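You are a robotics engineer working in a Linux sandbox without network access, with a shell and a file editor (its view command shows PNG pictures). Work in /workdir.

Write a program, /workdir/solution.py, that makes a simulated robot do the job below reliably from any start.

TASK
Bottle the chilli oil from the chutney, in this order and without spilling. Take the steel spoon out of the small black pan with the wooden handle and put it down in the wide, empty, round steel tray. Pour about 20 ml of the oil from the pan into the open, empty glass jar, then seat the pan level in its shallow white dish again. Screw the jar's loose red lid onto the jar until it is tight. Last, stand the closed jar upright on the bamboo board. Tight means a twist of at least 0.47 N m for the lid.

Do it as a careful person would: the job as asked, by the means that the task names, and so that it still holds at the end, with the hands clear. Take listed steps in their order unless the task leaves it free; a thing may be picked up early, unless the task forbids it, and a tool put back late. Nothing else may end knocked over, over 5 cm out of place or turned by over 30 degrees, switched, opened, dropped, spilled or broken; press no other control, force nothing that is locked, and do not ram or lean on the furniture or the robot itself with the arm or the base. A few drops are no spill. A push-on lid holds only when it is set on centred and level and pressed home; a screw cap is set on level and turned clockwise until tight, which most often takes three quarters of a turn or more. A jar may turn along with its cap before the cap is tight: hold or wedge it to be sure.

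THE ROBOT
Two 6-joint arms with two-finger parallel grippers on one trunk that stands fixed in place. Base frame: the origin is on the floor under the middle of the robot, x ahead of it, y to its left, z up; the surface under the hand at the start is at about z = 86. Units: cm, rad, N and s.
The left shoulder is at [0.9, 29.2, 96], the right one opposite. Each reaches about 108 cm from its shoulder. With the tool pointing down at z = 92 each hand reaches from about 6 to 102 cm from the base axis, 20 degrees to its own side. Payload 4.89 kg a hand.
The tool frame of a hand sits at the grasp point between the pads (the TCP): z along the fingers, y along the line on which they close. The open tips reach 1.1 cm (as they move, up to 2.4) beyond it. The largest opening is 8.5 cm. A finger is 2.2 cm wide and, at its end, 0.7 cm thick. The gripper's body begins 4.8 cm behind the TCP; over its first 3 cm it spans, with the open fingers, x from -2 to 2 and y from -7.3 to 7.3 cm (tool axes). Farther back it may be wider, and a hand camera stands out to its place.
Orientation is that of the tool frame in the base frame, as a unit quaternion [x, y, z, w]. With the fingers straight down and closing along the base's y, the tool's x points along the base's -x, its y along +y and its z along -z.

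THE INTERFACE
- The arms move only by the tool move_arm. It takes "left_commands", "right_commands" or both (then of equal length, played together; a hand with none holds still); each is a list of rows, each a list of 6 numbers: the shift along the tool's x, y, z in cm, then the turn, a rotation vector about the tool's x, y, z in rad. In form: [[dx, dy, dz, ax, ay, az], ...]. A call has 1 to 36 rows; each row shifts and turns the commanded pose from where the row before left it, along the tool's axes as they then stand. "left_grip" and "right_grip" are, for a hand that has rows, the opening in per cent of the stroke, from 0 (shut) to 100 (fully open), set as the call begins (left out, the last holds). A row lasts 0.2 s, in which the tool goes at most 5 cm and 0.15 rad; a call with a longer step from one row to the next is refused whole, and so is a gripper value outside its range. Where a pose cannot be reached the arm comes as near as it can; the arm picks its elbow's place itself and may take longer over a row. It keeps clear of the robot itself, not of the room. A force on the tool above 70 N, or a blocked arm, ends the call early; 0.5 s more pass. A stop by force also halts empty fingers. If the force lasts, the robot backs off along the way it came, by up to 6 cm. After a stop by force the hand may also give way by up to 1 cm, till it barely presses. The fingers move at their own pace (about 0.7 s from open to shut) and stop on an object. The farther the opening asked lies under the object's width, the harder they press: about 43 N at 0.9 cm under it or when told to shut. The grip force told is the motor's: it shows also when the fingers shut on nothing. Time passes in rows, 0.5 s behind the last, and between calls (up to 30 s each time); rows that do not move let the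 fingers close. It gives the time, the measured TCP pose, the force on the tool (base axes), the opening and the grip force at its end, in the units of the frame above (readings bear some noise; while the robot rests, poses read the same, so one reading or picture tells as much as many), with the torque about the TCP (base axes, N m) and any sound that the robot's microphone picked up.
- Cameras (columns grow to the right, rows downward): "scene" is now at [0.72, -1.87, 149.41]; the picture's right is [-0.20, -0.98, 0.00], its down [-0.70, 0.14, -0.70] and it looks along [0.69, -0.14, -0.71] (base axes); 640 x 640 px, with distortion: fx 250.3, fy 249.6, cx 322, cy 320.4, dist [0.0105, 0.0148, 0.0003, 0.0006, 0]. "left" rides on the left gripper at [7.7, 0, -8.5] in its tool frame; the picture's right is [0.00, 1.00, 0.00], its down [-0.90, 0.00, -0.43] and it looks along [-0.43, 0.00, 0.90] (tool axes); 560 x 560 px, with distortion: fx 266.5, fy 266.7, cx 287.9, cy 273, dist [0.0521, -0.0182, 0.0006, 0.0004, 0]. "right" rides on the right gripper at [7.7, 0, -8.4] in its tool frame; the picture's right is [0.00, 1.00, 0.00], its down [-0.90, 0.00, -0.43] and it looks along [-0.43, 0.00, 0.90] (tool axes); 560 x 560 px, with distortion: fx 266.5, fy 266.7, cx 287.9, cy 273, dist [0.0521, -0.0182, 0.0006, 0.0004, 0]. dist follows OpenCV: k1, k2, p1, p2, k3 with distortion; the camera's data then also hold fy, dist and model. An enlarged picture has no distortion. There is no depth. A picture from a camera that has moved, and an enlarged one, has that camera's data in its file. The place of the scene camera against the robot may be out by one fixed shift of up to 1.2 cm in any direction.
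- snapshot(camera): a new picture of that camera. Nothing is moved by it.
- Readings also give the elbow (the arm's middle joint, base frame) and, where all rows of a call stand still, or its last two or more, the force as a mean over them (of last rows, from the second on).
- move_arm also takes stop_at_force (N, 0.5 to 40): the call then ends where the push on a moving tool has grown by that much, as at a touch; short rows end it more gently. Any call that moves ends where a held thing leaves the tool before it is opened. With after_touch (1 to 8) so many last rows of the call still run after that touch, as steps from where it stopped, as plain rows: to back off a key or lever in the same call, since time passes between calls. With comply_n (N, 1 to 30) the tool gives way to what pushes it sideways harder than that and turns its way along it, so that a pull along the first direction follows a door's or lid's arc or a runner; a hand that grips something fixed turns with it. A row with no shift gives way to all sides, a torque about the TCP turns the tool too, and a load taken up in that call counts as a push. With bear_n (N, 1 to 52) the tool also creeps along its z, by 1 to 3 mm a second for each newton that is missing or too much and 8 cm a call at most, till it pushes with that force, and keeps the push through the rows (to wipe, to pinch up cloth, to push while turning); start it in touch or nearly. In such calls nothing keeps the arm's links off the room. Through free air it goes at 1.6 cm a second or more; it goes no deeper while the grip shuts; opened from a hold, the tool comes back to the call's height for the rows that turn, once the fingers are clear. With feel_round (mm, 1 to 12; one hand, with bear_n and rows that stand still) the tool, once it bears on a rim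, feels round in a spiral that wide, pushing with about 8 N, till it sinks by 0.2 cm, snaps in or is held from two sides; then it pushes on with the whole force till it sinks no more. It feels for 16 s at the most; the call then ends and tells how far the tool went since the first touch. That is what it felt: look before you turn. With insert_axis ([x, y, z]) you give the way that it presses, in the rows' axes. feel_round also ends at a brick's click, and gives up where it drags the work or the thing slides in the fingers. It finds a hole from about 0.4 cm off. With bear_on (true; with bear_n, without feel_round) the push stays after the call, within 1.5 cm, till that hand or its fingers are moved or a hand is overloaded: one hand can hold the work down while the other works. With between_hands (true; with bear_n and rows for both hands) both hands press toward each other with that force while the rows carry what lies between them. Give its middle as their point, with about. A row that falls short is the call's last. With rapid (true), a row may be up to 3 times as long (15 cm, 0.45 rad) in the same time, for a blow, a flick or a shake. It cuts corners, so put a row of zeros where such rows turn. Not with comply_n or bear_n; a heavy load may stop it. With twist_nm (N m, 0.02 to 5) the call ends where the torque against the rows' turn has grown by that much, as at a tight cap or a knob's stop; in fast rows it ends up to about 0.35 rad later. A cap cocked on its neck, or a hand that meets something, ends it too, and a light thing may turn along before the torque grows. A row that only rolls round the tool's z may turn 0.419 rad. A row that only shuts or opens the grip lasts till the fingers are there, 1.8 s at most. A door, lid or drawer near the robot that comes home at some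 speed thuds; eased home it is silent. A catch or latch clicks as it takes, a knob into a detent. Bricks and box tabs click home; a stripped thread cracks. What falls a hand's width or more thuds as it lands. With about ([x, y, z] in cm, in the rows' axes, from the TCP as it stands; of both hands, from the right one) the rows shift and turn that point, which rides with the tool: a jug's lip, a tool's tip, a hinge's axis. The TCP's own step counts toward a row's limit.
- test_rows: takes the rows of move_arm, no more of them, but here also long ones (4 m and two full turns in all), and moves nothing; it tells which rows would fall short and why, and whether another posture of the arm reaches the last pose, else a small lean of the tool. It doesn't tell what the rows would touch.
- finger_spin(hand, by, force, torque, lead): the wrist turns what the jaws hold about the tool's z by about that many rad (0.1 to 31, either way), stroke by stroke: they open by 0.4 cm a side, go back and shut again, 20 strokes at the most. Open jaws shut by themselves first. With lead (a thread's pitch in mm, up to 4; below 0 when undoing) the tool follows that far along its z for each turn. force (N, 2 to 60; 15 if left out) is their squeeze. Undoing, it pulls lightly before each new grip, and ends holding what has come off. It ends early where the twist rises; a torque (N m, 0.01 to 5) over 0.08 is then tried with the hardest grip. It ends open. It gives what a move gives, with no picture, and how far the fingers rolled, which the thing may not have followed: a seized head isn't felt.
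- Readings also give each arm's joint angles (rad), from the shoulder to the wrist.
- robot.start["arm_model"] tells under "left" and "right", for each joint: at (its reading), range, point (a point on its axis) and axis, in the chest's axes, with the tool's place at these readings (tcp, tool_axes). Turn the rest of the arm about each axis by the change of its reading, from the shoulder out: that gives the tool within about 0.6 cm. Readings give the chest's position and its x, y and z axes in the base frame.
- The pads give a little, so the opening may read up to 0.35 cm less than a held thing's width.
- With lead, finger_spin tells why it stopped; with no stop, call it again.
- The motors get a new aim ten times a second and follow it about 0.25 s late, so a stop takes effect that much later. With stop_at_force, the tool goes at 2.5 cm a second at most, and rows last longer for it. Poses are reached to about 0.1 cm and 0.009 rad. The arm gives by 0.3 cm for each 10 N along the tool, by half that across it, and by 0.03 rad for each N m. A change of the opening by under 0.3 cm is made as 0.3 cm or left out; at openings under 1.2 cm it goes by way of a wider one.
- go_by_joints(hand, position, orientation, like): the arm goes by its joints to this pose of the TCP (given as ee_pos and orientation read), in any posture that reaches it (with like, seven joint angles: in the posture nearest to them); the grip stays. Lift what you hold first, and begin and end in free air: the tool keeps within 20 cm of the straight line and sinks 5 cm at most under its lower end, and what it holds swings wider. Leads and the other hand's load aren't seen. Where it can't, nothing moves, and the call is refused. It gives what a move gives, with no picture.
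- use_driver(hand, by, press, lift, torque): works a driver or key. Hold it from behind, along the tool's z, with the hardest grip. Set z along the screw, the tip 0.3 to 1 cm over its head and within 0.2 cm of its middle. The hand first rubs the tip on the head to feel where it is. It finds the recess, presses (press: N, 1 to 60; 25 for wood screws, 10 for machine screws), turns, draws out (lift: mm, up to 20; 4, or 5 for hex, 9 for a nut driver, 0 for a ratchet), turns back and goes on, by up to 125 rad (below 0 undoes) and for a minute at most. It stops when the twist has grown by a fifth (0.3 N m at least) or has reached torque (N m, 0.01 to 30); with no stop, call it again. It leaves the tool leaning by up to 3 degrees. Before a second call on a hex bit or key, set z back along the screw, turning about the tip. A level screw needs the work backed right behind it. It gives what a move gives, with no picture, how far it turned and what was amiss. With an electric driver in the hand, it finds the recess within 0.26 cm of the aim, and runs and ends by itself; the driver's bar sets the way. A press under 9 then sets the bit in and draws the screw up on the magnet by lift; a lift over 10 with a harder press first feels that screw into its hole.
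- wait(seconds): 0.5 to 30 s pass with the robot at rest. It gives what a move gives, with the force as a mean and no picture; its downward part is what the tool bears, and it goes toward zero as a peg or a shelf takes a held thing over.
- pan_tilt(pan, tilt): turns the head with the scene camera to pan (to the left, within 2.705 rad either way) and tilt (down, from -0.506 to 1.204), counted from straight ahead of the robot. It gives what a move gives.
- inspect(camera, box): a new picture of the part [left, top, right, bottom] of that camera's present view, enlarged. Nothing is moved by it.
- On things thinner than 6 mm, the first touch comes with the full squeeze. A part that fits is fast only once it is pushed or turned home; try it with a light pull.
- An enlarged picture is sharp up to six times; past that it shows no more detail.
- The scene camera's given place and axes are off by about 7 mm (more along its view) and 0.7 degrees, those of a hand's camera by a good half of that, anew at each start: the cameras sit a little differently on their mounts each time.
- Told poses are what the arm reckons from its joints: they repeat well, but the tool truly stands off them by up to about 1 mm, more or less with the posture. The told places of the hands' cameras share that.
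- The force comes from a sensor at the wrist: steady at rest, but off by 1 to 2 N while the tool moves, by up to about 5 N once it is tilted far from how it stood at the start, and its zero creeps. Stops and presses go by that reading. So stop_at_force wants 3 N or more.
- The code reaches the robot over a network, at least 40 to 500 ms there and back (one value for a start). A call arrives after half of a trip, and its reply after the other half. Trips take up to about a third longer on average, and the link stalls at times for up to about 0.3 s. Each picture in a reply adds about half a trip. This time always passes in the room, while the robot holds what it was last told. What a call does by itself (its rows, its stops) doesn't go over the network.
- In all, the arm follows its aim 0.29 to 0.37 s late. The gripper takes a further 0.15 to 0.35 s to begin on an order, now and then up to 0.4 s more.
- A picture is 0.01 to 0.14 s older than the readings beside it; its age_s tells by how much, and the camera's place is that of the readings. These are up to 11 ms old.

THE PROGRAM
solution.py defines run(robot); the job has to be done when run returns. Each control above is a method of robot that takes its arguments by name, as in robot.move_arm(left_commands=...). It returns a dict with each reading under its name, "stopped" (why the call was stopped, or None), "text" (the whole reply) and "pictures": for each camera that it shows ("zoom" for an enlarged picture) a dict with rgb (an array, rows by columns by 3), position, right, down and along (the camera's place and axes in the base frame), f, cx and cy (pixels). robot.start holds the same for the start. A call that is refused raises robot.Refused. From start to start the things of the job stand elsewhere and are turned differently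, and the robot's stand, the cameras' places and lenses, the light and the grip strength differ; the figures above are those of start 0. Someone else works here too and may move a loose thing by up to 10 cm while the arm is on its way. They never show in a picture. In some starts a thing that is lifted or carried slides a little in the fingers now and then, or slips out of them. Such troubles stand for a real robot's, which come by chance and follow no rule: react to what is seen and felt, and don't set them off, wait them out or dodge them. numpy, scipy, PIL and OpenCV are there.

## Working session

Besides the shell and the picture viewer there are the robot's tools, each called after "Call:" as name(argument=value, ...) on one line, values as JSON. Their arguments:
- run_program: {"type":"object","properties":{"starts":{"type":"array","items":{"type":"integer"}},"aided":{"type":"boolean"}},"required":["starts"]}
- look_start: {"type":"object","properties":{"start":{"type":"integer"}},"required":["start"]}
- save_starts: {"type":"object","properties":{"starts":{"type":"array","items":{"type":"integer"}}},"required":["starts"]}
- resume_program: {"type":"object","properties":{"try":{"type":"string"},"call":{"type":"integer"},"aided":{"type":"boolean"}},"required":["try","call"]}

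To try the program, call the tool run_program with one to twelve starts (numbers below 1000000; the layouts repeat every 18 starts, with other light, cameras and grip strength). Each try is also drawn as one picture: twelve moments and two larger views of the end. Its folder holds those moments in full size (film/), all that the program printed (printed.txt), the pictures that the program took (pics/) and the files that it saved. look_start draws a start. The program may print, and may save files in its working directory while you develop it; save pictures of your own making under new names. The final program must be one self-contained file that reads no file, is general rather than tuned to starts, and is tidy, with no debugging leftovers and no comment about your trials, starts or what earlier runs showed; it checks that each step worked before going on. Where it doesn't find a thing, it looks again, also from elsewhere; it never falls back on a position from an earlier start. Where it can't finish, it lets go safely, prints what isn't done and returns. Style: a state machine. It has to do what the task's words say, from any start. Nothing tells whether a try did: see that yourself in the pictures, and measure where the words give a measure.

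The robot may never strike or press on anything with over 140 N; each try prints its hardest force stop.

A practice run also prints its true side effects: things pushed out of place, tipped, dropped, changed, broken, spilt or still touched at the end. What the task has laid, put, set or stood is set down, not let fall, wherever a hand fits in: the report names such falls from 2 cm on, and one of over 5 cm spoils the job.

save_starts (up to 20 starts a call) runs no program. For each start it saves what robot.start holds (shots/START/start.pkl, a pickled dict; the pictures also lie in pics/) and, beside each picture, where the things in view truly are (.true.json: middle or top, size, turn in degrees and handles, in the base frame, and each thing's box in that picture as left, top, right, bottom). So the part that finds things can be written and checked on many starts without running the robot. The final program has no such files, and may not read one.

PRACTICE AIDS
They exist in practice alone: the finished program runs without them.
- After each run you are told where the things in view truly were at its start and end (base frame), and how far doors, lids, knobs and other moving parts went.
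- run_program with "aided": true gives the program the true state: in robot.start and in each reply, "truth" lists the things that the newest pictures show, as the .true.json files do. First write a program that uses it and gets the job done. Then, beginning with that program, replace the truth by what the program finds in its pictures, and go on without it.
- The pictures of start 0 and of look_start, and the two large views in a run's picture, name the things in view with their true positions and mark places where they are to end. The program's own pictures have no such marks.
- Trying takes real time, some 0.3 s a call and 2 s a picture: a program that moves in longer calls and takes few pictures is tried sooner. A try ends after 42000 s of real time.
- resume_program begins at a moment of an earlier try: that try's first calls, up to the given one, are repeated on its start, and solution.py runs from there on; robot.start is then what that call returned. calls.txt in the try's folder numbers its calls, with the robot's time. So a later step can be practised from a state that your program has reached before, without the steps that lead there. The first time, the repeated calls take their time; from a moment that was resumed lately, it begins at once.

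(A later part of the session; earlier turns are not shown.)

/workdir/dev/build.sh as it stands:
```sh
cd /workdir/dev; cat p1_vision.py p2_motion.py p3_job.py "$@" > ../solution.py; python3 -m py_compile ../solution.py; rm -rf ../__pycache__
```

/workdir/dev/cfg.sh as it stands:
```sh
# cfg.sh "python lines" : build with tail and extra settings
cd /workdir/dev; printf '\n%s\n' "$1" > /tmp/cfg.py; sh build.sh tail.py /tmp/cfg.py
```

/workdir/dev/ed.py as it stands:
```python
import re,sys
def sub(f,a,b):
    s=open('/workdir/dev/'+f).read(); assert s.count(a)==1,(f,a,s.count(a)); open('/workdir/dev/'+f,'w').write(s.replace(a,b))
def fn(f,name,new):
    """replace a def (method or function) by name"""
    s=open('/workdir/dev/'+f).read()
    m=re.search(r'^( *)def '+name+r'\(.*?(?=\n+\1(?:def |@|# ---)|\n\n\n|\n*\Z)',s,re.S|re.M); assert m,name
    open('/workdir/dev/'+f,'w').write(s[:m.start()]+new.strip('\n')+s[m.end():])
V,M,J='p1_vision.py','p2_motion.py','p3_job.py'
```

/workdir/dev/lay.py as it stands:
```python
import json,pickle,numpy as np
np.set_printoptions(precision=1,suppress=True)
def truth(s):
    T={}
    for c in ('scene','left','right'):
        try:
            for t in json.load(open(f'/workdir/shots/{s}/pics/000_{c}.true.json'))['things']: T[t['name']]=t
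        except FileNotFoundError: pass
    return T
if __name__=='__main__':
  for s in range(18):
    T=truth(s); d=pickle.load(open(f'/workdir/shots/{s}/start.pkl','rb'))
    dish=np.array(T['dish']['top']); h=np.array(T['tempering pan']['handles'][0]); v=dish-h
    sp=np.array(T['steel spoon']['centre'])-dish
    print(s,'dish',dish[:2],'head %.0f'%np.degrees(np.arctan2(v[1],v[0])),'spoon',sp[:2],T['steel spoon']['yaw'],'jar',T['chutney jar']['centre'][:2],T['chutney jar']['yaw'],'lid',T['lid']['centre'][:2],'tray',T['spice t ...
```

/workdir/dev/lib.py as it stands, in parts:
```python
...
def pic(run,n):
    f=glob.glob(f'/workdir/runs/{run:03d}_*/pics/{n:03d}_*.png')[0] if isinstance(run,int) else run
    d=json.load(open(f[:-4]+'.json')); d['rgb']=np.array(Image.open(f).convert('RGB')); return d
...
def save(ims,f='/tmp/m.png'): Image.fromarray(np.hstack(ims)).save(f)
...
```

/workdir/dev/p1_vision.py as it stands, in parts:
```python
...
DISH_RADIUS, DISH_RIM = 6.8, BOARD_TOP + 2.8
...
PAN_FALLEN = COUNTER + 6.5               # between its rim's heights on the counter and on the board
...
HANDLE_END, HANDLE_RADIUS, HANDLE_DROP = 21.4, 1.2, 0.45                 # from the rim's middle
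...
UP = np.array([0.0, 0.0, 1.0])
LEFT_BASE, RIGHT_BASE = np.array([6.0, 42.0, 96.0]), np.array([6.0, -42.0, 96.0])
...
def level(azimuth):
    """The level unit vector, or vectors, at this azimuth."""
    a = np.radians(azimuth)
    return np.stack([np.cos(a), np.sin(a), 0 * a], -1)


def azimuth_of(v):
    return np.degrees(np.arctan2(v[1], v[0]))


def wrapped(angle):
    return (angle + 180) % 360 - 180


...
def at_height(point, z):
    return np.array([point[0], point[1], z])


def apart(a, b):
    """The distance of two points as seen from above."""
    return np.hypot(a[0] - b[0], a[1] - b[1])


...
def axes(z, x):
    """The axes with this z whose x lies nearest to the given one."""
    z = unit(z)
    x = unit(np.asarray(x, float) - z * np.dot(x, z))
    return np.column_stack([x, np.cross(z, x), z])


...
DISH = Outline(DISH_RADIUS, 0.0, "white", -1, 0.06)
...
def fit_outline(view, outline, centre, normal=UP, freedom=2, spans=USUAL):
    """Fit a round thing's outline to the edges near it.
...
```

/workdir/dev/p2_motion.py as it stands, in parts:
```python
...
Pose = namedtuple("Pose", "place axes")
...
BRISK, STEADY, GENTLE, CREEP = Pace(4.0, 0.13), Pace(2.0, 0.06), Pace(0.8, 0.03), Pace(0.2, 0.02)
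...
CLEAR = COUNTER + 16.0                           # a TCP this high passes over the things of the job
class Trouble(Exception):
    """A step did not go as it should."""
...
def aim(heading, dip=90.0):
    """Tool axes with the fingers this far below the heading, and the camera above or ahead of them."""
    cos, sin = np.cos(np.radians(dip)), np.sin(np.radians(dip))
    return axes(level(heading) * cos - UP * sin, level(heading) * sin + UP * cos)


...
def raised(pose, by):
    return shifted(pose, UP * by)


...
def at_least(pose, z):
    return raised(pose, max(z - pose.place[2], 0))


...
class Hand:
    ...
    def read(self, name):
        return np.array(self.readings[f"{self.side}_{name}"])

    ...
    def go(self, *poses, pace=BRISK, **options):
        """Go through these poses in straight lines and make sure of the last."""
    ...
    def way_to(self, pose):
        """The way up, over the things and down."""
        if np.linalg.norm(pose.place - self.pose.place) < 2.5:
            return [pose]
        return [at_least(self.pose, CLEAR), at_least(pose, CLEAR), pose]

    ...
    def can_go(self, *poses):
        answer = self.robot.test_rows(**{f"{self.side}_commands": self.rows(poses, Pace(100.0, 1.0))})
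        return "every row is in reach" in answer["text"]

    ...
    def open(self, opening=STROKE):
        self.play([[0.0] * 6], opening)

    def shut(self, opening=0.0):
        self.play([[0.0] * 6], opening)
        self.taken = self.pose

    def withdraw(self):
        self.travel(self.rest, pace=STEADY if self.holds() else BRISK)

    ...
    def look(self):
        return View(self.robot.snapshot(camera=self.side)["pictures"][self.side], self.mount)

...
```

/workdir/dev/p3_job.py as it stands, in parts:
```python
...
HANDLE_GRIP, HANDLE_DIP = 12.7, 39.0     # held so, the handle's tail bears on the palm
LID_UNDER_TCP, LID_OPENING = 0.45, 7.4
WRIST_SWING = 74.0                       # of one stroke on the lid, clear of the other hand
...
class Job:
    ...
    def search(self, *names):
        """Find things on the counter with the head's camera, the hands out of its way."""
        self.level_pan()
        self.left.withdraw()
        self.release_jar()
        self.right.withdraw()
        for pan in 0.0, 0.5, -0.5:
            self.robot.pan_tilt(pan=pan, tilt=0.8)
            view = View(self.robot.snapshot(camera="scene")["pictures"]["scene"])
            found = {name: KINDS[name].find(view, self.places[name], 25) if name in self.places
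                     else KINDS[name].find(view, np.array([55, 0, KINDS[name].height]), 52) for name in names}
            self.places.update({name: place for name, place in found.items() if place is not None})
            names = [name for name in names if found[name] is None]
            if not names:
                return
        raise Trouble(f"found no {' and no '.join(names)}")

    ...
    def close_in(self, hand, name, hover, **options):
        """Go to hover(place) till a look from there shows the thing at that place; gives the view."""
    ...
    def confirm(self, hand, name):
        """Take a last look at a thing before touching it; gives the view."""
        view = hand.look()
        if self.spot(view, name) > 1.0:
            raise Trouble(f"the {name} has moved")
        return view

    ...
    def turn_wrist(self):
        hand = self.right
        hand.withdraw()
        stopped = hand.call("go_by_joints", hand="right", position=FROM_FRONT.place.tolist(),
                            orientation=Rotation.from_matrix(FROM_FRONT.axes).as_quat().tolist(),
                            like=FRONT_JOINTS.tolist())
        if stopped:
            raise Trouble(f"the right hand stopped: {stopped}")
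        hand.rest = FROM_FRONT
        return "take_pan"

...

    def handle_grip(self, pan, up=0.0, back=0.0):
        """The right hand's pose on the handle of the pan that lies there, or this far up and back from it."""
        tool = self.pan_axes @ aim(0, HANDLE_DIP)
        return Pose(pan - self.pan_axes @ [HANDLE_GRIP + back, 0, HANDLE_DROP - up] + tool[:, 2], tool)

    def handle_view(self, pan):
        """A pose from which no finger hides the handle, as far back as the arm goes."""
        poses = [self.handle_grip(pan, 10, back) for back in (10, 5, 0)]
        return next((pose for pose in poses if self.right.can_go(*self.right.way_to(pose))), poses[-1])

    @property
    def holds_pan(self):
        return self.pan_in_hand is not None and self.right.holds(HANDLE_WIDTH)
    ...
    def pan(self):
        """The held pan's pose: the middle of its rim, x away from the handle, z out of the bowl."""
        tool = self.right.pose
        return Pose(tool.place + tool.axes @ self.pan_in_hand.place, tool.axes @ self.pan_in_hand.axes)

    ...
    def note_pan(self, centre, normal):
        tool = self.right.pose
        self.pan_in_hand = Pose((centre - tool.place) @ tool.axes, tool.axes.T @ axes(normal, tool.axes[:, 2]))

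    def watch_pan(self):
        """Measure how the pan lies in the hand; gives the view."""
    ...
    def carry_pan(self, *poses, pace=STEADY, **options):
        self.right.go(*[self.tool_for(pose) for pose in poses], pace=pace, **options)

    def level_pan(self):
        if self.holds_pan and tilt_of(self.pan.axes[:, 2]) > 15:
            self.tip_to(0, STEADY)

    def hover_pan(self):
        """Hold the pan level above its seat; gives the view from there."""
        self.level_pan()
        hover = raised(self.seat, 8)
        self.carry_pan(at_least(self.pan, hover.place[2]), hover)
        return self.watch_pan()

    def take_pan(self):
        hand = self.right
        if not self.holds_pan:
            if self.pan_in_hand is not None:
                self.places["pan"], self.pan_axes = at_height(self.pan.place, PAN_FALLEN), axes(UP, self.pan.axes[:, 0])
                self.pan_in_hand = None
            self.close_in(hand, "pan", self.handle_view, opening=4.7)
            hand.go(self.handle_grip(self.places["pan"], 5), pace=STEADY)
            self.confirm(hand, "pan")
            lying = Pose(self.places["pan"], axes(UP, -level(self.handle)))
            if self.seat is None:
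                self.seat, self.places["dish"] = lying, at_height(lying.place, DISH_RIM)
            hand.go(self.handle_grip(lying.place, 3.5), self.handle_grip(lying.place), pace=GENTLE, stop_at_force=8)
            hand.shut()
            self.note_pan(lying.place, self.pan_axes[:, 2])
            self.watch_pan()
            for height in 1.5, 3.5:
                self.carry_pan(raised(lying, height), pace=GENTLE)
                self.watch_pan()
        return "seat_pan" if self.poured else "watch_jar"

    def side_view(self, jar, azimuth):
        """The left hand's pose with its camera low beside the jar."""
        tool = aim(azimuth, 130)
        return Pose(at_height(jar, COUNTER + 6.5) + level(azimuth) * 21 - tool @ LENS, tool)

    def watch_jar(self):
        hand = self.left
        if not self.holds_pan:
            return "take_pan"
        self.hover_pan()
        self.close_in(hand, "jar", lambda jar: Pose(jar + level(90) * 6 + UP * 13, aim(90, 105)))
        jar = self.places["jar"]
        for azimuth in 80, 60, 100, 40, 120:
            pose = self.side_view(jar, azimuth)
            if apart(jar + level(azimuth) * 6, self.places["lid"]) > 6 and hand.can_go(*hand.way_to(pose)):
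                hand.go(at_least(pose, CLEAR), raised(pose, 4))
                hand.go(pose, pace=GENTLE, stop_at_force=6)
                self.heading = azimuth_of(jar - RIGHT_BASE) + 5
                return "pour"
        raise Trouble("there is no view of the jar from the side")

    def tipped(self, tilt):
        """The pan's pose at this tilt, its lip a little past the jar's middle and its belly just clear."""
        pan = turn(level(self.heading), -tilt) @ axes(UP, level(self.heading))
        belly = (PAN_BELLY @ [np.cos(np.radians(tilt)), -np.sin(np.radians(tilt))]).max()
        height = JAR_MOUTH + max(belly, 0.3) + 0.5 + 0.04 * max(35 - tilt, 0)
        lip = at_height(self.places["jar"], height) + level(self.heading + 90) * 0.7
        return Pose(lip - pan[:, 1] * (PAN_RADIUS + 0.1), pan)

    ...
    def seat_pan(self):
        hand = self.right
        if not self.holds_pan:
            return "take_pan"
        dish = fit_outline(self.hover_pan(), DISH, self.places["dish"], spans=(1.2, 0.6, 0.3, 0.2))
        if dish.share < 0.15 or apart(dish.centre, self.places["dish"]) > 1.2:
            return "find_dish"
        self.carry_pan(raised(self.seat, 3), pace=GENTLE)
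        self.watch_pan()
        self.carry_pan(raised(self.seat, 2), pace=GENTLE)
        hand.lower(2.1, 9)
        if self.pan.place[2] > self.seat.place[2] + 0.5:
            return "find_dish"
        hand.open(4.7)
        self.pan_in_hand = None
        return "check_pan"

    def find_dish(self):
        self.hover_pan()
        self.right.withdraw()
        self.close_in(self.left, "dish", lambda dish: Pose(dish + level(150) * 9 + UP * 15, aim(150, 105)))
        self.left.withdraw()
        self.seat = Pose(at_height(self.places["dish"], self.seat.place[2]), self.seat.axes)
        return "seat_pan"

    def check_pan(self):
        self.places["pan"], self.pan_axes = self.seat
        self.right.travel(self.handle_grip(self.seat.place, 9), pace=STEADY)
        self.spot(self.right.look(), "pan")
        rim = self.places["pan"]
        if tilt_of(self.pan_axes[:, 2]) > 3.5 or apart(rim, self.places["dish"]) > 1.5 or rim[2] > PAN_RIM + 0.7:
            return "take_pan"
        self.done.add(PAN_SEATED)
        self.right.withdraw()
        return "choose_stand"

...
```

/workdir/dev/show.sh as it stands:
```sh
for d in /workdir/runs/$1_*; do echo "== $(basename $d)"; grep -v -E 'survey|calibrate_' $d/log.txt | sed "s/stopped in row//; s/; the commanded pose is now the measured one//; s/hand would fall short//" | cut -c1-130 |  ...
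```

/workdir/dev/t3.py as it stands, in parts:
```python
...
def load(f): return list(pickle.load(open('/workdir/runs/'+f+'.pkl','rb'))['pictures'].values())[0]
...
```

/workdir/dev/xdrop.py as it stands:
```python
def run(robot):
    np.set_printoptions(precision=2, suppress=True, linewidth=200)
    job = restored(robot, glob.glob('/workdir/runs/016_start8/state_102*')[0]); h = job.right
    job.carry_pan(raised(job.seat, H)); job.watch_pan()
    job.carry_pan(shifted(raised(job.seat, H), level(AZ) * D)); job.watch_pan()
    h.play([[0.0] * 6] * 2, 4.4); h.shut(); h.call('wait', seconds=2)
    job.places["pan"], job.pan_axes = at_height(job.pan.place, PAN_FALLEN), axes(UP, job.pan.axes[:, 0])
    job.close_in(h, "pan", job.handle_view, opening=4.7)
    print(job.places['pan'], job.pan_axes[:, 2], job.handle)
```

Call:
resume_program(try="016_start8", call=102)

```text
start 8: the program ran to its end; ended at 147 s after 16 calls; force stops 0; side effects: chutney jar is still touched; picture: runs/021_start8/film.png
truly, at the start (base frame, cm): steel spoon middle [82.7, -5.0, 93.0], turned -84.0 degrees; spice tin lid middle [48.7, -27.9, 86.8], turned -79.0 degrees; tempering pan middle [76.2, -1.9, 91.7], turned -90.0 degrees; chutney jar middle [48.7, -9.3, 90.4], turned 92.0 degrees; dish top [82.4, 0.4, 88.6], turned -90.0 degrees; bamboo board middle [81.3, 3.5, 86.9], turned -94.0 degrees; lid middle [52.0, 22.0, 86.7], turned -90.0 degrees
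truly, at the end (base frame, cm): steel spoon middle [48.5, -28.2, 87.1], turned -80.0 degrees; spice tin lid middle [48.6, -27.5, 86.8], turned -79.0 degrees; tempering pan middle [66.0, -6.1, 90.0], turned -91.0 degrees; chutney jar middle [48.7, -9.3, 90.4], turned 92.0 degrees; bamboo board middle [81.3, 3.5, 86.9], turned -94.0 degrees; lid middle [52.0, 22.0, 86.7], turned -90.0 degrees; flowered dish middle [82.4, 0.4, 89.2], turned -90.0 degrees; turmeric cup middle [74.2, -36.1, 88.2], turned -90.0 degrees; rock salt cup middle [70.3, -41.5, 88.2], turned -90.0 degrees; round spice tin middle [76.0, -41.5, 88.6], turned -90.0 degrees; chilli flakes cup middle [80.6, -38.1, 88.2], turned -90.0 degrees; split gram cup middle [74.2, -46.9, 88.2], turned -90.0 degrees; garlic clove middle [71.4, 37.3, 87.0], turned -90.0 degrees; cumin seeds cup middle [80.6, -44.9, 88.2], turned -90.0 degrees; left counter cupboard door middle [39.7, -10.1, 49.0], turned to 0.0 degrees (shut 0.0, open 94.0)
truly, parts that move: left counter cupboard door turns from 0 (shut) to 94 (open) degrees: 0 at the start, 0 to 0 on the way, 0 at the end
```

```bash
cd /workdir/runs; d=$(ls -d 0* | tail -1); tail -1 $d/log.txt; cd ../dev;  sh cfg.sh "$(cat xdrop.py)
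H, AZ, D = 2.8, 205, 8"
```

```text
[71.24 -4.84 93.94] [-0.25 -0.12  0.96] -155.76
```

Call:
resume_program(try="016_start8", call=102)

```text
start 8: the program ran to its end; ended at 147 s after 16 calls; force stops 0; side effects: none; picture: runs/022_start8/film.png
truly, at the start (base frame, cm): steel spoon middle [82.7, -5.0, 93.0], turned -84.0 degrees; spice tin lid middle [48.7, -27.9, 86.8], turned -79.0 degrees; tempering pan middle [76.2, -1.9, 91.7], turned -90.0 degrees; chutney jar middle [48.7, -9.3, 90.4], turned 92.0 degrees; dish top [82.4, 0.4, 88.6], turned -90.0 degrees; bamboo board middle [81.3, 3.5, 86.9], turned -94.0 degrees; lid middle [52.0, 22.0, 86.7], turned -90.0 degrees
truly, at the end (base frame, cm): steel spoon middle [48.5, -28.2, 87.1], turned -80.0 degrees; spice tin lid middle [48.6, -27.5, 86.8], turned -79.0 degrees; tempering pan middle [65.9, -6.4, 90.1], turned -92.0 degrees; chutney jar middle [48.7, -9.3, 90.4], turned 92.0 degrees; bamboo board middle [81.3, 3.5, 86.9], turned -94.0 degrees; lid middle [52.0, 22.0, 86.7], turned -90.0 degrees; flowered dish middle [82.4, 0.4, 89.2], turned -90.0 degrees; turmeric cup middle [74.2, -36.1, 88.2], turned -90.0 degrees; round spice tin middle [76.0, -41.5, 88.6], turned -90.0 degrees; chilli flakes cup middle [80.6, -38.1, 88.2], turned -90.0 degrees; split gram cup middle [74.2, -46.9, 88.2], turned -90.0 degrees; garlic clove middle [71.4, 37.3, 87.0], turned -90.0 degrees; cumin seeds cup middle [80.6, -44.9, 88.2], turned -90.0 degrees; left counter cupboard door middle [39.7, -10.1, 49.0], turned to 0.0 degrees (shut 0.0, open 94.0)
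truly, parts that move: left counter cupboard door turns from 0 (shut) to 94 (open) degrees: 0 at the start, 0 to 0 on the way, 0 at the end
```

```bash
cd /workdir/runs; d=$(ls -d 0* | tail -1); tail -1 $d/log.txt; cd ../dev;  sh cfg.sh "$(cat xdrop.py)
H, AZ, D = 8, 215, 22"
```

```text
[71.33 -5.1  93.89] [-0.21 -0.1   0.97] -156.21
```

Call:
resume_program(try="016_start8", call=102)

```text
start 8: the program ran to its end; ended at 148 s after 16 calls; force stops 0; side effects: none; picture: runs/023_start8/film.png
truly, at the start (base frame, cm): steel spoon middle [82.7, -5.0, 93.0], turned -84.0 degrees; spice tin lid middle [48.7, -27.9, 86.8], turned -79.0 degrees; tempering pan middle [76.2, -1.9, 91.7], turned -90.0 degrees; chutney jar middle [48.7, -9.3, 90.4], turned 92.0 degrees; dish top [82.4, 0.4, 88.6], turned -90.0 degrees; bamboo board middle [81.3, 3.5, 86.9], turned -94.0 degrees; lid middle [52.0, 22.0, 86.7], turned -90.0 degrees
truly, at the end (base frame, cm): steel spoon middle [39.3, -23.7, 87.7], turned 155.0 degrees; spice tin lid middle [48.6, -27.4, 86.8], turned -78.0 degrees; tempering pan middle [54.1, -14.6, 88.6], turned -85.0 degrees; chutney jar middle [48.7, -9.3, 90.4], turned 92.0 degrees; dish top [82.4, 0.4, 88.6], turned -90.0 degrees; bamboo board middle [81.3, 3.5, 86.9], turned -94.0 degrees; lid middle [52.0, 22.0, 86.7], turned -90.0 degrees; flowered dish middle [82.4, 0.4, 89.2], turned -90.0 degrees; rock salt cup middle [70.3, -41.5, 88.2], turned -90.0 degrees; turmeric cup middle [74.2, -36.1, 88.2], turned -90.0 degrees; round spice tin middle [76.0, -41.5, 88.6], turned -90.0 degrees; split gram cup middle [74.2, -46.9, 88.2], turned -90.0 degrees; chilli flakes cup middle [80.6, -38.1, 88.2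], turned -90.0 degrees; left counter cupboard door middle [39.7, -10.1, 49.0], turned to 0.0 degrees (shut 0.0, open 94.0)
truly, parts that move: left counter cupboard door turns from 0 (shut) to 94 (open) degrees: 0 at the start, 0 to 0 on the way, 0 at the end
```

```bash
cd /workdir/runs; d=$(ls -d 0* | tail -1); tail -1 $d/log.txt
```

```text
[ 59.56 -12.31  91.87] [-0.13 -0.04  0.99] -144.22
```

```bash
cd /workdir/dev; cat > /tmp/e.py <<'EOF'
exec(open('/workdir/dev/ed.py').read())
sub(J,'''LID_UNDER_TCP,''','''PAN_LIFT, PAN_ASIDE = 3.2, 15.0          # carried so high it just clears the dish; it waits so far from the jar
LID_UNDER_TCP,''')
fn(J,'handle_view','''
    def handle_view(self, pan):
        """A pose from which no finger hides the handle, as far back as the arm goes."""
        poses = [Pose(at_height(pan, CLEAR + 1) + level(self.handle) * back, aim(self.handle + 180, HANDLE_DIP))
                 for back in (22, 17, 12)]
        return next((pose for pose in poses if self.right.can_go(*self.right.way_to(pose))), poses[-1])
''')
fn(J,'handle_grip','''
    def handle_grip(self, height=0.0):
        """The right hand's pose on the handle of the pan as last seen, or this much higher."""
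        tool = self.pan_axes @ aim(0, HANDLE_DIP)
        handle = self.places["pan"] - self.pan_axes @ [HANDLE_GRIP, 0, HANDLE_DROP]
        return Pose(handle + tool[:, 2] + UP * height, tool)
''')
fn(J,'hover_pan','''
    def move_pan(self, goal):
        """Carry the pan level to this place: low, so that a slip does little harm, and up only near the jar.

        It takes the pour's heading as soon as it leaves the dish, which swings the hand clear of the jar.
        """
        self.level_pan()
        start, jar, seated = self.pan.place, self.places["jar"], azimuth_of(self.seat.axes[:, 0])
        heights, poses = [self.tipped(0).place[2], self.seat.place[2] + PAN_LIFT], []
        for place in np.linspace(start, goal, int(apart(start, goal) / 1.9) + 2):
            most = 2 * apart(place, self.seat.place)
            ahead = level(seated + np.clip(wrapped(self.heading - seated), -most, most))
            gap = min(apart(place, jar), apart(place - ahead * HANDLE_GRIP, jar) + 3)
            poses.append(Pose(at_height(place, np.interp(gap, [10, 13], heights)), axes(UP, ahead)))
        self.carry_pan(*poses)

    def move_pan_aside(self):
        self.move_pan(self.places["jar"] + level(self.heading - 90) * PAN_ASIDE)
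''')
fn(J,'take_pan','''
    def take_pan(self):
        hand = self.right
        if not self.holds_pan:
            if self.pan_in_hand is not None:
                self.places["pan"], self.pan_axes = at_height(self.pan.place, PAN_FALLEN), self.pan.axes
                self.pan_in_hand = None
                self.left.withdraw()
            self.close_in(hand, "pan", self.handle_view, opening=4.7)
            hand.go(at_least(self.handle_grip(), CLEAR - 1), self.handle_grip(5), pace=STEADY)
            self.confirm(hand, "pan")
            lying = Pose(self.places["pan"], axes(UP, -level(self.handle)))
            if self.seat is None:
                self.seat, self.places["dish"] = lying, at_height(lying.place, DISH_RIM)
            hand.go(self.handle_grip(3.5), self.handle_grip(), pace=GENTLE, stop_at_force=8)
            hand.shut()
            self.note_pan(lying.place, self.pan_axes[:, 2])
            self.watch_pan()
            for height in 1.5, PAN_LIFT:
                self.carry_pan(raised(lying, height), pace=GENTLE)
                self.watch_pan()
        return "seat_pan" if self.poured else "watch_jar"
''')
fn(J,'watch_jar','''
    def watch_jar(self):
        """Bring the pan to the jar's right, then the left camera low to its left."""
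        hand = self.left
        if not self.holds_pan:
            return "take_pan"
        self.level_pan()
        self.close_in(hand, "jar", lambda jar: Pose(jar + level(90) * 14 + UP * 16, aim(90, 112)))
        self.heading = azimuth_of(self.places["jar"] - RIGHT_BASE) + 5
        self.move_pan_aside()
        self.watch_pan()
        self.confirm(hand, "jar")
        jar = self.places["jar"]
        for azimuth in 80, 60, 100, 40, 120:
            pose = self.side_view(jar, azimuth)
            if apart(jar + level(azimuth) * 6, self.places["lid"]) > 6 and hand.can_go(*hand.way_to(pose)):
                hand.go(at_least(pose, CLEAR), raised(pose, 4))
                hand.go(pose, pace=GENTLE, stop_at_force=6)
                return "pour"
        raise Trouble("there is no view of the jar from the side")
''')
sub(J,'''        self.level_pan()
        side = self.left.look()
        self.carry_pan(at_least(self.pan, self.tipped(0).place[2]), self.tipped(0))
''','''        self.move_pan(self.tipped(0).place)
        side = self.left.look()
''')
sub(J,'''        dish = fit_outline(self.hover_pan(), DISH, self.places["dish"], spans=(1.2, 0.6, 0.3, 0.2))
''','''        if apart(self.pan.place, self.places["jar"]) < PAN_ASIDE - 3:
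            self.move_pan_aside()
        self.left.withdraw()
        self.move_pan(self.seat.place)
        dish = fit_outline(self.watch_pan(), DISH, self.places["dish"], spans=(1.2, 0.6, 0.3, 0.2))
''')
sub(J,'''        self.carry_pan(raised(self.seat, 3), pace=GENTLE)
        self.watch_pan()
''','')
sub(J,'''        self.hover_pan()
        self.right.withdraw()
        self.close_in(self.left, "dish"''','''        if not self.holds_pan:
            return "take_pan"
        self.move_pan_aside()
        self.close_in(self.left, "dish"''')
sub(J,'''aim(150, 105)))
        self.left.withdraw()
''','''aim(150, 105)))
''')
sub(J,"self.handle_grip(self.seat.place, 9)","self.handle_grip(9)")
EOF
python3 /tmp/e.py; grep -n "hover_pan" p3_job.py; sh cfg.sh ""
```

```text
343:    def hover_pan(self):
380:        self.hover_pan()
453:        dish = fit_outline(self.hover_pan(), DISH, self.places["dish"], spans=(1.2, 0.6, 0.3, 0.2))
467:        self.hover_pan()
Traceback (most recent call last):
  File "/tmp/e.py", line 2, in <module>
    sub(J,'''LID_UNDER_TCP,''','''PAN_LIFT, PAN_ASIDE = 3.2, 15.0          # carried so high it just clears the dish; it waits so far from the jar
    ~~~^^^^^^^^^^^^^^^^^^^^^^^^^^^^^^^^^^^^^^^^^^^^^^^^^^^^^^^^^^^^^^^^^^^^^^^^^^^^^^^^^^^^^^^^^^^^^^^^^^^^^^^^^^^^^^^^^^^^^^^^^^^^^^^^^^^^^^^^^^^
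    LID_UNDER_TCP,''')
    ^^^^^^^^^^^^^^^^^^
  File "<string>", line 3, in sub
AssertionError: ('p3_job.py', 'LID_UNDER_TCP,', 3)
```

Call:
run_program(starts=[3,11,12,14,15,16,17])

```text
start 3: the program ran to its end; ended at 429 s after 255 calls; force stops 0; side effects: none; picture: runs/024_start3/film.png
truly, at the start (base frame, cm): steel spoon middle [82.7, -10.0, 93.0], turned -84.0 degrees; spice tin lid middle [46.2, -32.8, 86.8], turned 164.0 degrees; tempering pan middle [76.2, -6.9, 91.7], turned -90.0 degrees; chutney jar middle [49.6, -2.9, 90.4], turned 134.0 degrees; dish top [82.4, -4.6, 88.6], turned -90.0 degrees; bamboo board middle [81.3, -1.5, 86.9], turned -94.0 degrees; lid middle [52.0, 17.0, 86.7], turned -90.0 degrees
truly, at the end (base frame, cm): steel spoon middle [46.3, -33.8, 87.1], turned -79.0 degrees; spice tin lid middle [46.2, -32.8, 86.8], turned 164.0 degrees; tempering pan middle [76.3, -6.8, 91.7], turned -90.0 degrees; chutney jar middle [74.7, 14.1, 92.2], turned 131.0 degrees; dish top [82.4, -4.6, 88.6], turned -90.0 degrees; bamboo board middle [81.3, -1.5, 86.9], turned -94.0 degrees; rock salt cup middle [70.3, -46.5, 88.2], turned -90.0 degrees; turmeric cup middle [74.2, -41.1, 88.2], turned -90.0 degrees; round spice tin middle [76.0, -46.5, 88.6], turned -90.0 degrees; split gram cup middle [74.2, -51.9, 88.2], turned -90.0 degrees; chilli flakes cup middle [80.6, -43.1, 88.2], turned -90.0 degrees; cumin seeds cup middle [80.6, -49.9, 88.2], turned -90.0 degrees
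truly, parts that move: small burner knob turns from 0 (shut) to 160 (open) degrees: 0 at the start, 0 to 0 on the way, 0 at the end; right counter cupboard door turns from 0 (shut) to 94 (open) degrees: 0 at the start, 0 to 0 on the way, 0 at the end; top left counter drawer slides from 0 (shut) to 705 (open) mm: 0 at the start, 0 to 0 on the way, 0 at the end; left counter cupboard door turns from 0 (shut) to 94 (open) degrees: 0 at the start, 0 to 0 on the way, 0 at the end

start 11: the program ran to its end; ended at 490 s after 266 calls; force stops 0; side effects: none; picture: runs/024_start11/film.png
truly, at the start (base frame, cm): steel spoon middle [87.7, -5.1, 93.0], turned -84.0 degrees; spice tin lid middle [47.7, -13.0, 86.8], turned 93.0 degrees; tempering pan middle [81.2, -1.9, 91.7], turned -90.0 degrees; chutney jar middle [43.8, 9.6, 90.4], turned -144.0 degrees; dish top [87.4, 0.3, 88.6], turned -90.0 degrees; bamboo board middle [86.3, 3.5, 86.9], turned -94.0 degrees; lid middle [57.0, 22.0, 86.7], turned -90.0 degrees; garlic clove middle [73.2, 39.2, 87.0], turned -142.0 degrees
truly, at the end (base frame, cm): steel spoon middle [48.2, -13.9, 87.1], turned -81.0 degrees; spice tin lid middle [47.7, -13.0, 86.8], turned 93.0 degrees; tempering pan middle [81.2, -1.8, 91.7], turned -90.0 degrees; chutney jar middle [79.5, 19.2, 92.2], turned -146.0 degrees; dish top [87.4, 0.3, 88.6], turned -90.0 degrees; bamboo board middle [86.3, 3.5, 86.9], turned -94.0 degrees; rock salt cup middle [75.3, -41.5, 88.2], turned -90.0 degrees; turmeric cup middle [79.2, -36.1, 88.2], turned -90.0 degrees; round spice tin middle [81.0, -41.5, 88.6], turned -90.0 degrees; split gram cup middle [79.2, -46.9, 88.2], turned -90.0 degrees; chilli flakes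 cup middle [85.6, -38.2, 88.2], turned -90.0 degrees; cumin seeds cup middle [85.6, -44.9, 88.2], turned -90.0 degrees
truly, parts that move: left counter cupboard door turns from 0 (shut) to 94 (open) degrees: 0 at the start, 0 to 0 on the way, 0 at the end; top left counter drawer slides from 0 (shut) to 705 (open) mm: 0 at the start, 0 to 0 on the way, 0 at the end; second left counter drawer slides from 0 (shut) to 705 (open) mm: 0 at the start, 0 to 0 on the way, 0 at the end

start 12: the program ran to its end; ended at 372 s after 257 calls; force stops 0; side effects: none; picture: runs/024_start12/film.png
truly, at the start (base frame, cm): steel spoon middle [77.7, 0.0, 93.0], turned -84.0 degrees; spice tin lid middle [40.0, -32.6, 86.8], turned -17.0 degrees; tempering pan middle [71.2, 3.1, 91.7], turned -90.0 degrees; chutney jar middle [36.6, 13.4, 90.4], turned -116.0 degrees; dish top [77.4, 5.3, 88.6], turned -90.0 degrees; bamboo board middle [76.3, 8.5, 86.9], turned -94.0 degrees; lid middle [47.0, 27.0, 86.7], turned -90.0 degrees; garlic clove middle [63.2, 44.2, 87.0], turned -142.0 degrees; garlic clove middle [66.4, 42.3, 87.0], turned -90.0 degrees; garlic clove middle [63.8, 47.9, 87.0], turned 126.0 degrees; small steel plate middle [66.0, 45.5, 86.8], turned -90.0 degrees; garlic clove middle [69.0, 44.9, 87.0], turned 2.0 degrees; garlic clove middle [67.5, 48.1, 87.0], turned 94.0 degrees; turmeric cup middle [69.2, -31.1, 88.2], turned -90.0 degrees
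truly, at the end (base frame, cm): steel spoon middle [39.7, -33.5, 87.1], turned -80.0 degrees; spice tin lid middle [40.0, -32.6, 86.8], turned -17.0 degrees; tempering pan middle [71.3, 3.2, 91.7], turned -90.0 degrees; chutney jar middle [69.6, 24.2, 92.2], turned -117.0 degrees; dish top [77.4, 5.3, 88.6], turned -90.0 degrees; bamboo board middle [76.3, 8.5, 86.9], turned -94.0 degrees; rock salt cup middle [65.3, -36.5, 88.2], turned -90.0 degrees; turmeric cup middle [69.2, -31.1, 88.2], turned -90.0 degrees; split gram cup middle [69.2, -41.9, 88.2], turned -90.0 degrees; round spice tin middle [71.0, -36.5, 88.6], turned -90.0 degrees; chilli flakes cup middle [75.6, -33.2, 88.2], turned -90.0 degrees; cumin seeds cup middle [75.6, -39.9, 88.2], turned -90.0 degrees; garlic clove middle [63.2, 44.2, 87.0], turned -142.0 degrees; garlic clove middle [63.8, 47.9, 87.0], turned 126.0 degrees; lid middle [69.6, 24.2, 96.2], turned 7.0 degrees; garlic clove middle [66.4, 42.3, 87.0], turned -90.0 degrees
truly, parts that move: small burner knob turns from 0 (shut) to 160 (open) degrees: 0 at the start, 0 to 0 on the way, 0 at the end; right counter cupboard door turns from 0 (shut) to 94 (open) degrees: 0 at the start, 0 to 0 on the way, 0 at the end; top left counter drawer slides from 0 (shut) to 705 (open) mm: 0 at the start, 0 to 0 on the way, 0 at the end; left counter cupboard door turns from 0 (shut) to 94 (open) degrees: 0 at the start, 0 to 0 on the way, 0 at the end

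start 14: the program ran to its end; ended at 358 s after 274 calls; force stops 0; side effects: none; picture: runs/024_start14/film.png
truly, at the start (base frame, cm): steel spoon middle [87.7, 0.0, 93.0], turned -84.0 degrees; spice tin lid middle [48.5, -11.6, 86.8], turned 3.0 degrees; tempering pan middle [81.2, 3.1, 91.7], turned -90.0 degrees; chutney jar middle [54.0, 9.2, 90.4], turned -100.0 degrees; dish top [87.4, 5.4, 88.6], turned -90.0 degrees; bamboo board middle [86.3, 8.5, 86.9], turned -94.0 degrees; lid middle [57.0, 27.0, 86.7], turned -90.0 degrees
truly, at the end (base frame, cm): steel spoon middle [48.7, -12.6, 87.1], turned -81.0 degrees; spice tin lid middle [48.5, -11.6, 86.8], turned 3.0 degrees; tempering pan middle [81.3, 3.2, 91.7], turned -90.0 degrees; chutney jar middle [79.1, 24.3, 92.2], turned -104.0 degrees; dish top [87.4, 5.4, 88.6], turned -90.0 degrees; bamboo board middle [86.3, 8.5, 86.9], turned -94.0 degrees; rock salt cup middle [75.3, -36.5, 88.2], turned -90.0 degrees; turmeric cup middle [79.2, -31.1, 88.2], turned -90.0 degrees; split gram cup middle [79.2, -41.9, 88.2], turned -90.0 degrees; round spice tin middle [81.0, -36.5, 88.6], turned -90.0 degrees; chilli flakes cup middle [85.6, -33.1, 88.2], turned -90.0 degrees; cumin seeds cup middle [85.6, -39.9, 88.2], turned -90.0 degrees
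truly, parts that move: left counter cupboard door turns from 0 (shut) to 94 (open) degrees: 0 at the start, 0 to 0 on the way, 0 at the end; top left counter drawer slides from 0 (shut) to 705 (open) mm: 0 at the start, 0 to 0 on the way, 0 at the end; second left counter drawer slides from 0 (shut) to 705 (open) mm: 0 at the start, 0 to 0 on the way, 0 at the end

start 15: the program ran to its end; ended at 387 s after 256 calls; force stops 0; side effects: none; picture: runs/024_start15/film.png
truly, at the start (base frame, cm): steel spoon middle [82.7, -5.0, 93.0], turned -84.0 degrees; spice tin lid middle [46.0, -33.8, 86.8], turned -63.0 degrees; tempering pan middle [76.2, -1.9, 91.7], turned -90.0 degrees; chutney jar middle [53.2, -8.0, 90.4], turned 145.0 degrees; dish top [82.4, 0.4, 88.6], turned -90.0 degrees; bamboo board middle [81.3, 3.5, 86.9], turned -94.0 degrees; lid middle [52.0, 22.0, 86.7], turned -90.0 degrees
truly, at the end (base frame, cm): steel spoon middle [46.1, -34.6, 87.1], turned -82.0 degrees; spice tin lid middle [46.0, -33.8, 86.8], turned -63.0 degrees; tempering pan middle [76.3, -1.9, 91.7], turned -89.0 degrees; chutney jar middle [74.7, 19.2, 92.2], turned 141.0 degrees; dish top [82.4, 0.4, 88.6], turned -90.0 degrees; bamboo board middle [81.3, 3.5, 86.9], turned -94.0 degrees; rock salt cup middle [70.3, -41.5, 88.2], turned -90.0 degrees; turmeric cup middle [74.2, -36.1, 88.2], turned -90.0 degrees; round spice tin middle [76.0, -41.5, 88.6], turned -90.0 degrees; split gram cup middle [74.2, -46.9, 88.2], turned -90.0 degrees; chilli flakes cup middle [80.6, -38.1, 88.2], turned -90.0 degrees; cumin seeds cup middle [80.6, -44.9, 88.2], turned -90.0 degrees; garlic clove middle [68.2, 39.2, 87.0], turned -142.0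 degrees
truly, parts that move: small burner knob turns from 0 (shut) to 160 (open) degrees: 0 at the start, 0 to 0 on the way, 0 at the end; right counter cupboard door turns from 0 (shut) to 94 (open) degrees: 0 at the start, 0 to 0 on the way, 0 at the end; top left counter drawer slides from 0 (shut) to 705 (open) mm: 0 at the start, 0 to 0 on the way, 0 at the end; left counter cupboard door turns from 0 (shut) to 94 (open) degrees: 0 at the start, 0 to 0 on the way, 0 at the end

start 16: the program ran to its end; ended at 376 s after 272 calls; force stops 0; side effects: none; picture: runs/024_start16/film.png
truly, at the start (base frame, cm): steel spoon middle [77.7, 0.0, 93.0], turned -84.0 degrees; spice tin lid middle [43.8, -20.0, 86.8], turned 14.0 degrees; tempering pan middle [71.2, 3.1, 91.7], turned -90.0 degrees; chutney jar middle [39.6, -1.5, 90.4], turned 85.0 degrees; dish top [77.4, 5.3, 88.6], turned -90.0 degrees; bamboo board middle [76.3, 8.5, 86.9], turned -94.0 degrees; lid middle [47.0, 27.0, 86.7], turned -90.0 degrees
truly, at the end (base frame, cm): steel spoon middle [44.1, -21.2, 87.5], turned -83.0 degrees; spice tin lid middle [43.8, -20.0, 86.8], turned 14.0 degrees; tempering pan middle [71.3, 3.2, 91.7], turned -91.0 degrees; chutney jar middle [69.4, 24.1, 92.2], turned 82.0 degrees; dish top [77.4, 5.3, 88.6], turned -90.0 degrees; bamboo board middle [76.3, 8.5, 86.9], turned -94.0 degrees; rock salt cup middle [65.3, -36.5, 88.2], turned -90.0 degrees; turmeric cup middle [69.2, -31.1, 88.2], turned -90.0 degrees; round spice tin middle [71.0, -36.5, 88.6], turned -90.0 degrees; split gram cup middle [69.2, -41.9, 88.2], turned -90.0 degrees; chilli flakes cup middle [75.6, -33.2, 88.2], turned -90.0 degrees; cumin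 seeds cup middle [75.6, -39.9, 88.2], turned -90.0 degrees; garlic clove middle [63.2, 44.2, 87.0], turned -142.0 degrees; garlic clove middle [63.8, 47.9, 87.0], turned 126.0 degrees; lid middle [69.4, 24.1, 96.2], turned 5.0 degrees; garlic clove middle [66.4, 42.3, 87.0], turned -90.0 degrees
truly, parts that move: small burner knob turns from 0 (shut) to 160 (open) degrees: 0 at the start, 0 to 0 on the way, 0 at the end; left counter cupboard door turns from 0 (shut) to 94 (open) degrees: 0 at the start, 0 to 0 on the way, 0 at the end; top left counter drawer slides from 0 (shut) to 705 (open) mm: 0 at the start, 0 to 0 on the way, 0 at the end

start 17: the program ran to its end; ended at 426 s after 259 calls; force stops 0; side effects: none; picture: runs/024_start17/film.png
truly, at the start (base frame, cm): steel spoon middle [82.7, -5.1, 93.0], turned -84.0 degrees; spice tin lid middle [43.0, -29.1, 86.8], turned -175.0 degrees; tempering pan middle [76.2, -1.9, 91.7], turned -90.0 degrees; chutney jar middle [50.2, -7.5, 90.4], turned 114.0 degrees; dish top [82.4, 0.3, 88.6], turned -90.0 degrees; bamboo board middle [81.3, 3.5, 86.9], turned -94.0 degrees; lid middle [52.0, 22.0, 86.7], turned -90.0 degrees; garlic clove middle [68.2, 39.2, 87.0], turned -142.0 degrees; garlic clove middle [71.4, 37.3, 87.0], turned -90.0 degrees; small steel plate middle [71.0, 40.5, 86.8], turned -90.0 degrees; garlic clove middle [68.8, 42.9, 87.0], turned 126.0 degrees; garlic clove middle [74.0, 39.9, 87.0], turned 2.0 degrees
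truly, at the end (base frame, cm): steel spoon middle [42.9, -30.1, 87.1], turned -81.0 degrees; spice tin lid middle [43.0, -29.1, 86.8], turned -175.0 degrees; tempering pan middle [76.3, -1.7, 91.7], turned -91.0 degrees; chutney jar middle [74.1, 19.1, 92.2], turned 111.0 degrees; dish top [82.4, 0.3, 88.6], turned -90.0 degrees; bamboo board middle [81.3, 3.5, 86.9], turned -94.0 degrees; rock salt cup middle [70.3, -41.5, 88.2], turned -90.0 degrees; turmeric cup middle [74.2, -36.1, 88.2], turned -90.0 degrees; round spice tin middle [76.0, -41.5, 88.6], turned -90.0 degrees; split gram cup middle [74.2, -46.9, 88.2], turned -90.0 degrees; chilli flakes cup middle [80.6, -38.2, 88.2], turned -90.0 degrees; cumin seeds cup middle [80.6, -44.9, 88.2], turned -90.0 degrees; garlic clove middle [68.2, 39.2, 87.0], turned -142.0 degrees
truly, parts that move: right counter cupboard door turns from 0 (shut) to 94 (open) degrees: 0 at the start, 0 to 0 on the way, 0 at the end; top left counter drawer slides from 0 (shut) to 705 (open) mm: 0 at the start, 0 to 0 on the way, 0 at the end; left counter cupboard door turns from 0 (shut) to 94 (open) degrees: 0 at the start, 0 to 0 on the way, 0 at the end
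```

```bash
cd /workdir/dev; sh show.sh 024 1200
```

```text
== 024_start11
 72 take_spoon| 96 lay_spoon| 119 turn_wrist| 131 take_pan| 151 watch_jar| 166 pour| 20 ml of oil are in the jar| 264 seat_pan| 282 check_pan| 291 choose_stand| 297 take_lid| 316 set_lid| 350 check_lid| 354 hold_jar| 378 screw_lid| 439 tighten_lid| the lid took 0.74 N m after 261 degrees| 457 stand_jar| 479 check_jar|The job is done.|
== 024_start12
 53 take_spoon| 71 lay_spoon| 92 turn_wrist| 101 take_pan| 116 watch_jar| 126 pour| 20 ml of oil are in the jar| 188 seat_pan| 201 check_pan| 208 choose_stand| 214 take_lid| 226 set_lid| 256 check_lid| 260 hold_jar| 276 screw_lid| 332 tighten_lid| the lid took 0.73 N m after 262 degrees| 347 stand_jar| 365 check_jar|The job is done.|
== 024_start14
 54 take_spoon| TEST right : row 2, 4 (row 2: joint 3 at its end (1 is at the shoulder); short by 5.9 cm and 0.681 rad; no clear posture reache| 74 lay_spoon| the tray has moved| 84 lay_spoon| 100 turn_wrist| 110 take_pan| 125 watch_jar| 136 pour| 20 ml of oil are in the jar| 195 seat_pan| 208 check_pan| 215 choose_stand| 220 take_lid| 234 set_lid| 246 check_lid| 250 hold_jar| 266 screw_lid| 320 tighten_lid| the lid took 0.69 N m after 259 degrees| 333 stand_jar| 350 check_jar|The job is done.|
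== 024_start15
 59 take_spoon| 78 lay_spoon| 98 turn_wrist| 109 take_pan| 126 watch_jar| 138 pour| 20 ml of oil are in the jar| 207 seat_pan| 222 check_pan| 230 choose_stand| 235 take_lid| 250 set_lid| 265 check_lid| 268 hold_jar| 286 screw_lid| 345 tighten_lid| the lid took 0.73 N m after 262 degrees| 361 stand_jar| 379 check_jar|The job is done.|
== 024_start16
 56 take_spoon| 77 lay_spoon| 98 turn_wrist| 108 take_pan| 123 watch_jar| 135 pour| 20 ml of oil are in the jar| 201 seat_pan| 216 check_pan| 223 choose_stand| 228 take_lid| 242 set_lid| 261 check_lid| 264 hold_jar| 281 screw_lid| 336 tighten_lid| the lid took 0.76 N m after 263 degrees| 350 stand_jar| 368 check_jar|The job is done.|
== 024_start17
 66 take_spoon| 90 lay_spoon| 112 turn_wrist| 123 take_pan| 142 watch_jar| 156 pour| 20 ml of oil are in the jar| 234 seat_pan| 250 check_pan| 259 choose_stand| 265 take_lid| 281 set_lid| 298 check_lid| 302 hold_jar| 321 screw_lid| 381 tighten_lid| the lid took 0.70 N m after 261 degrees| 398 stand_jar| 417 check_jar|The job is done.|
== 024_start3
 68 take_spoon| 89 lay_spoon| 111 turn_wrist| 122 take_pan| 140 watch_jar| 155 pour| 19 ml of oil are in the jar| 236 seat_pan| 252 check_pan| 260 choose_stand| 266 take_lid| 283 set_lid| 299 check_lid| 304 hold_jar| 323 screw_lid| 384 tighten_lid| the lid took 0.70 N m after 260 degrees| 401 stand_jar| 420 check_jar|The job is done.|
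```

```bash
cd /workdir/dev; python3 - <<'EOF'
s=open('/tmp/e.py').read()
s=s.replace("sub(J,'''LID_UNDER_TCP,''',","sub(J,'''LID_UNDER_TCP, LID_OPENING =''',").replace("\nLID_UNDER_TCP,''')","\nLID_UNDER_TCP, LID_OPENING =''')")
open('/tmp/e.py','w').write(s)
EOF
python3 /tmp/e.py && echo applied; grep -n "hover_pan" p3_job.py; for s in 11 12 16; do sed -n '/ set_lid/,/ hold_jar/p' /workdir/runs/024_start$s/trace.txt | grep -v -E 'places| s  ' | cut -c7-125 | sed -n '2p;5,12p'; echo; done;  sed -n '/ lay_spoon/,/ turn_wrist/p' /workdir/runs/024_start16/trace.txt | cut -c1-150
cat > t8.py <<'EOF'
exec(open('lib.py').read())
ims=[]
for s in 16,14,15:
    T=np.array(truth(s)['spice tin lid']['centre']); k=[]
    for f in sorted(glob.glob(f'/workdir/runs/024_start{s}/pics/*_right.json'))[6:]:
        d=json.load(open(f))
        if apart(d['position'],T)<10 and d['along'][2]<-.85 and abs(d['along'][0])<.2: k.append(cv2.resize(pic(f[:-4]+'png',0)['rgb'],(400,400)))
    ims.append(np.vstack([k[0],k[1],k[-1]]))
save(ims)
EOF
python3 t8.py
```

```text
applied
 fit_outline ring 2 [43.81  9.56 93.27] d [-0.11  0.05  0.  ] tilt 0.0 share 0.88
 fit_outline lid 3 [43.83  9.5  98.34] d [ 0.01 -0.    0.  ] tilt 0.0 share 0.88
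 195 327.1 L 2 [43.83  9.67 97.39] F [0.4 0.2 1.3] Tz 0.03 w 6.12 37.2 
 196 329.3 L 12 [43.81  9.65 96.72] F [-0.3  0.   1.2] Tz 0.0 w 6.12 36.2 stopped in row 7 (left hand): the force on th
 197 347.8 L 1 [43.53  9.64 95.94] F [ 0.4 -3.2  7.8] Tz 0.01 w 6.12 36.6 
 198 349.6 L 1 [43.54  9.64 95.94] F [ 0.8 -0.7  0.8] Tz 0.02 w 7.41 0.1 
 201 354.1 L 5 [ 51.54   9.61 101.05] F [-0.1  0.3  1. ] Tz 0.0 w 8.51 0.0 
 fit_outline lid 3 [43.57  9.59 95.45] d [0.   0.03 0.12] tilt 0.0 share 1.0

 fit_outline ring 2 [36.63 13.37 93.27] d [-0.1   0.04  0.  ] tilt 0.0 share 0.98
 fit_outline lid 3 [36.59 13.44 98.38] d [-0.01 -0.    0.01] tilt 0.0 share 0.92
 189 234.8 L 2 [36.73 13.37 97.38] F [ 0.1 -0.6 -0.2] Tz 0.02 w 6.1 36.9 
 190 236.6 L 12 [36.76 13.36 96.78] F [-0.2 -0.2  0.6] Tz 0.03 w 6.1 37.7 stopped in row 6 (left hand): the force on th
 191 254.9 L 1 [36.76 13.21 95.99] F [ 0.  -0.3  0.2] Tz 0.01 w 6.1 37.9 stopped in row 1 (left hand): it sank and bear
 192 256.2 L 1 [36.76 13.22 95.99] F [ 0.   0.1 -0.3] Tz 0.02 w 7.4 0.0 
 195 259.6 L 5 [ 44.33  13.46 101.34] F [-0.1 -0.6 -0.2] Tz 0.02 w 8.51 0.0 
 fit_outline lid 3 [36.62 13.23 95.43] d [-0.01  0.11  0.1 ] tilt 0.0 share 1.0

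 fit_outline ring 2 [39.54 -1.69 93.27] d [-0.12  0.    0.  ] tilt 0.0 share 0.98
 fit_outline lid 3 [39.51 -1.66 98.35] d [-0.05  0.01  0.05] tilt 0.0 share 0.79
 203 252.8 L 2 [39.63 -1.72 97.45] F [0.2 0.2 1.2] Tz 0.01 w 6.12 34.3 
 204 254.5 L 12 [39.62 -1.73 96.84] F [ 0.3 -0.9  1.1] Tz 0.01 w 6.12 35.0 stopped in row 5 (left hand): the force on t
 205 259.6 L 1 [39.82 -1.53 95.99] F [0.5 0.  2.1] Tz 0.02 w 6.12 34.7 stopped in row 1 (left hand): it sank and bears 
 206 260.9 L 1 [39.82 -1.53 95.99] F [0.6 0.  1.1] Tz 0.01 w 7.4 0.1 
 209 264.5 L 5 [ 47.28  -1.67 101.32] F [-0.4 -0.5  1. ] Tz 0.02 w 8.52 0.1 
 fit_outline lid 3 [39.75 -1.63 95.41] d [-0.04  0.06  0.08] tilt 0.0 share 1.0

   77 s  lay_spoon
       places {'pan': [77.5, 4.6, 94.1], 'jar': [39.6, -1.2, 93.3], 'lid': [48.8, 27.0, 87.5], 'tray': [45.2, -20.5, 87.6], 'spoon': [78.3, -5.3, 97.2
       65 83.5 R 22 [ 45.77 -25.77 102.67] F [1.  1.3 0.8] Tz 0.11 w 1.6 25.1 
       68 84.8 R 1 [ 44.43 -26.   102.61] F [1.  1.  0.9] Tz 0.08 w 1.6 25.0 
       70 86.8 R 5 [ 44.86 -27.43  93.65] F [0.5 1.2 1.2] Tz 0.06 w 1.6 24.6 
       72 92.9 R 33 [ 44.92 -27.53  88.87] F [-1.3 -0.1  6.6] Tz 0.08 w 1.6 25.1 stopped in row 26 (right hand): the force on the tool changed by as m
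       73 95.1 R 1 [ 44.94 -27.51  88.87] F [0.2 1.2 1.8] Tz 0.04 w 3.04 0.1 
       74 97.6 R 9 [ 44.89 -28.15 101.7 ] F [ 0.   0.4 -0.3] Tz -0.02 w 3.04 0.1 
       find_lying_spoon 0.61 [ 44. -21.  87.] 278.0
   98 s  turn_wrist
```

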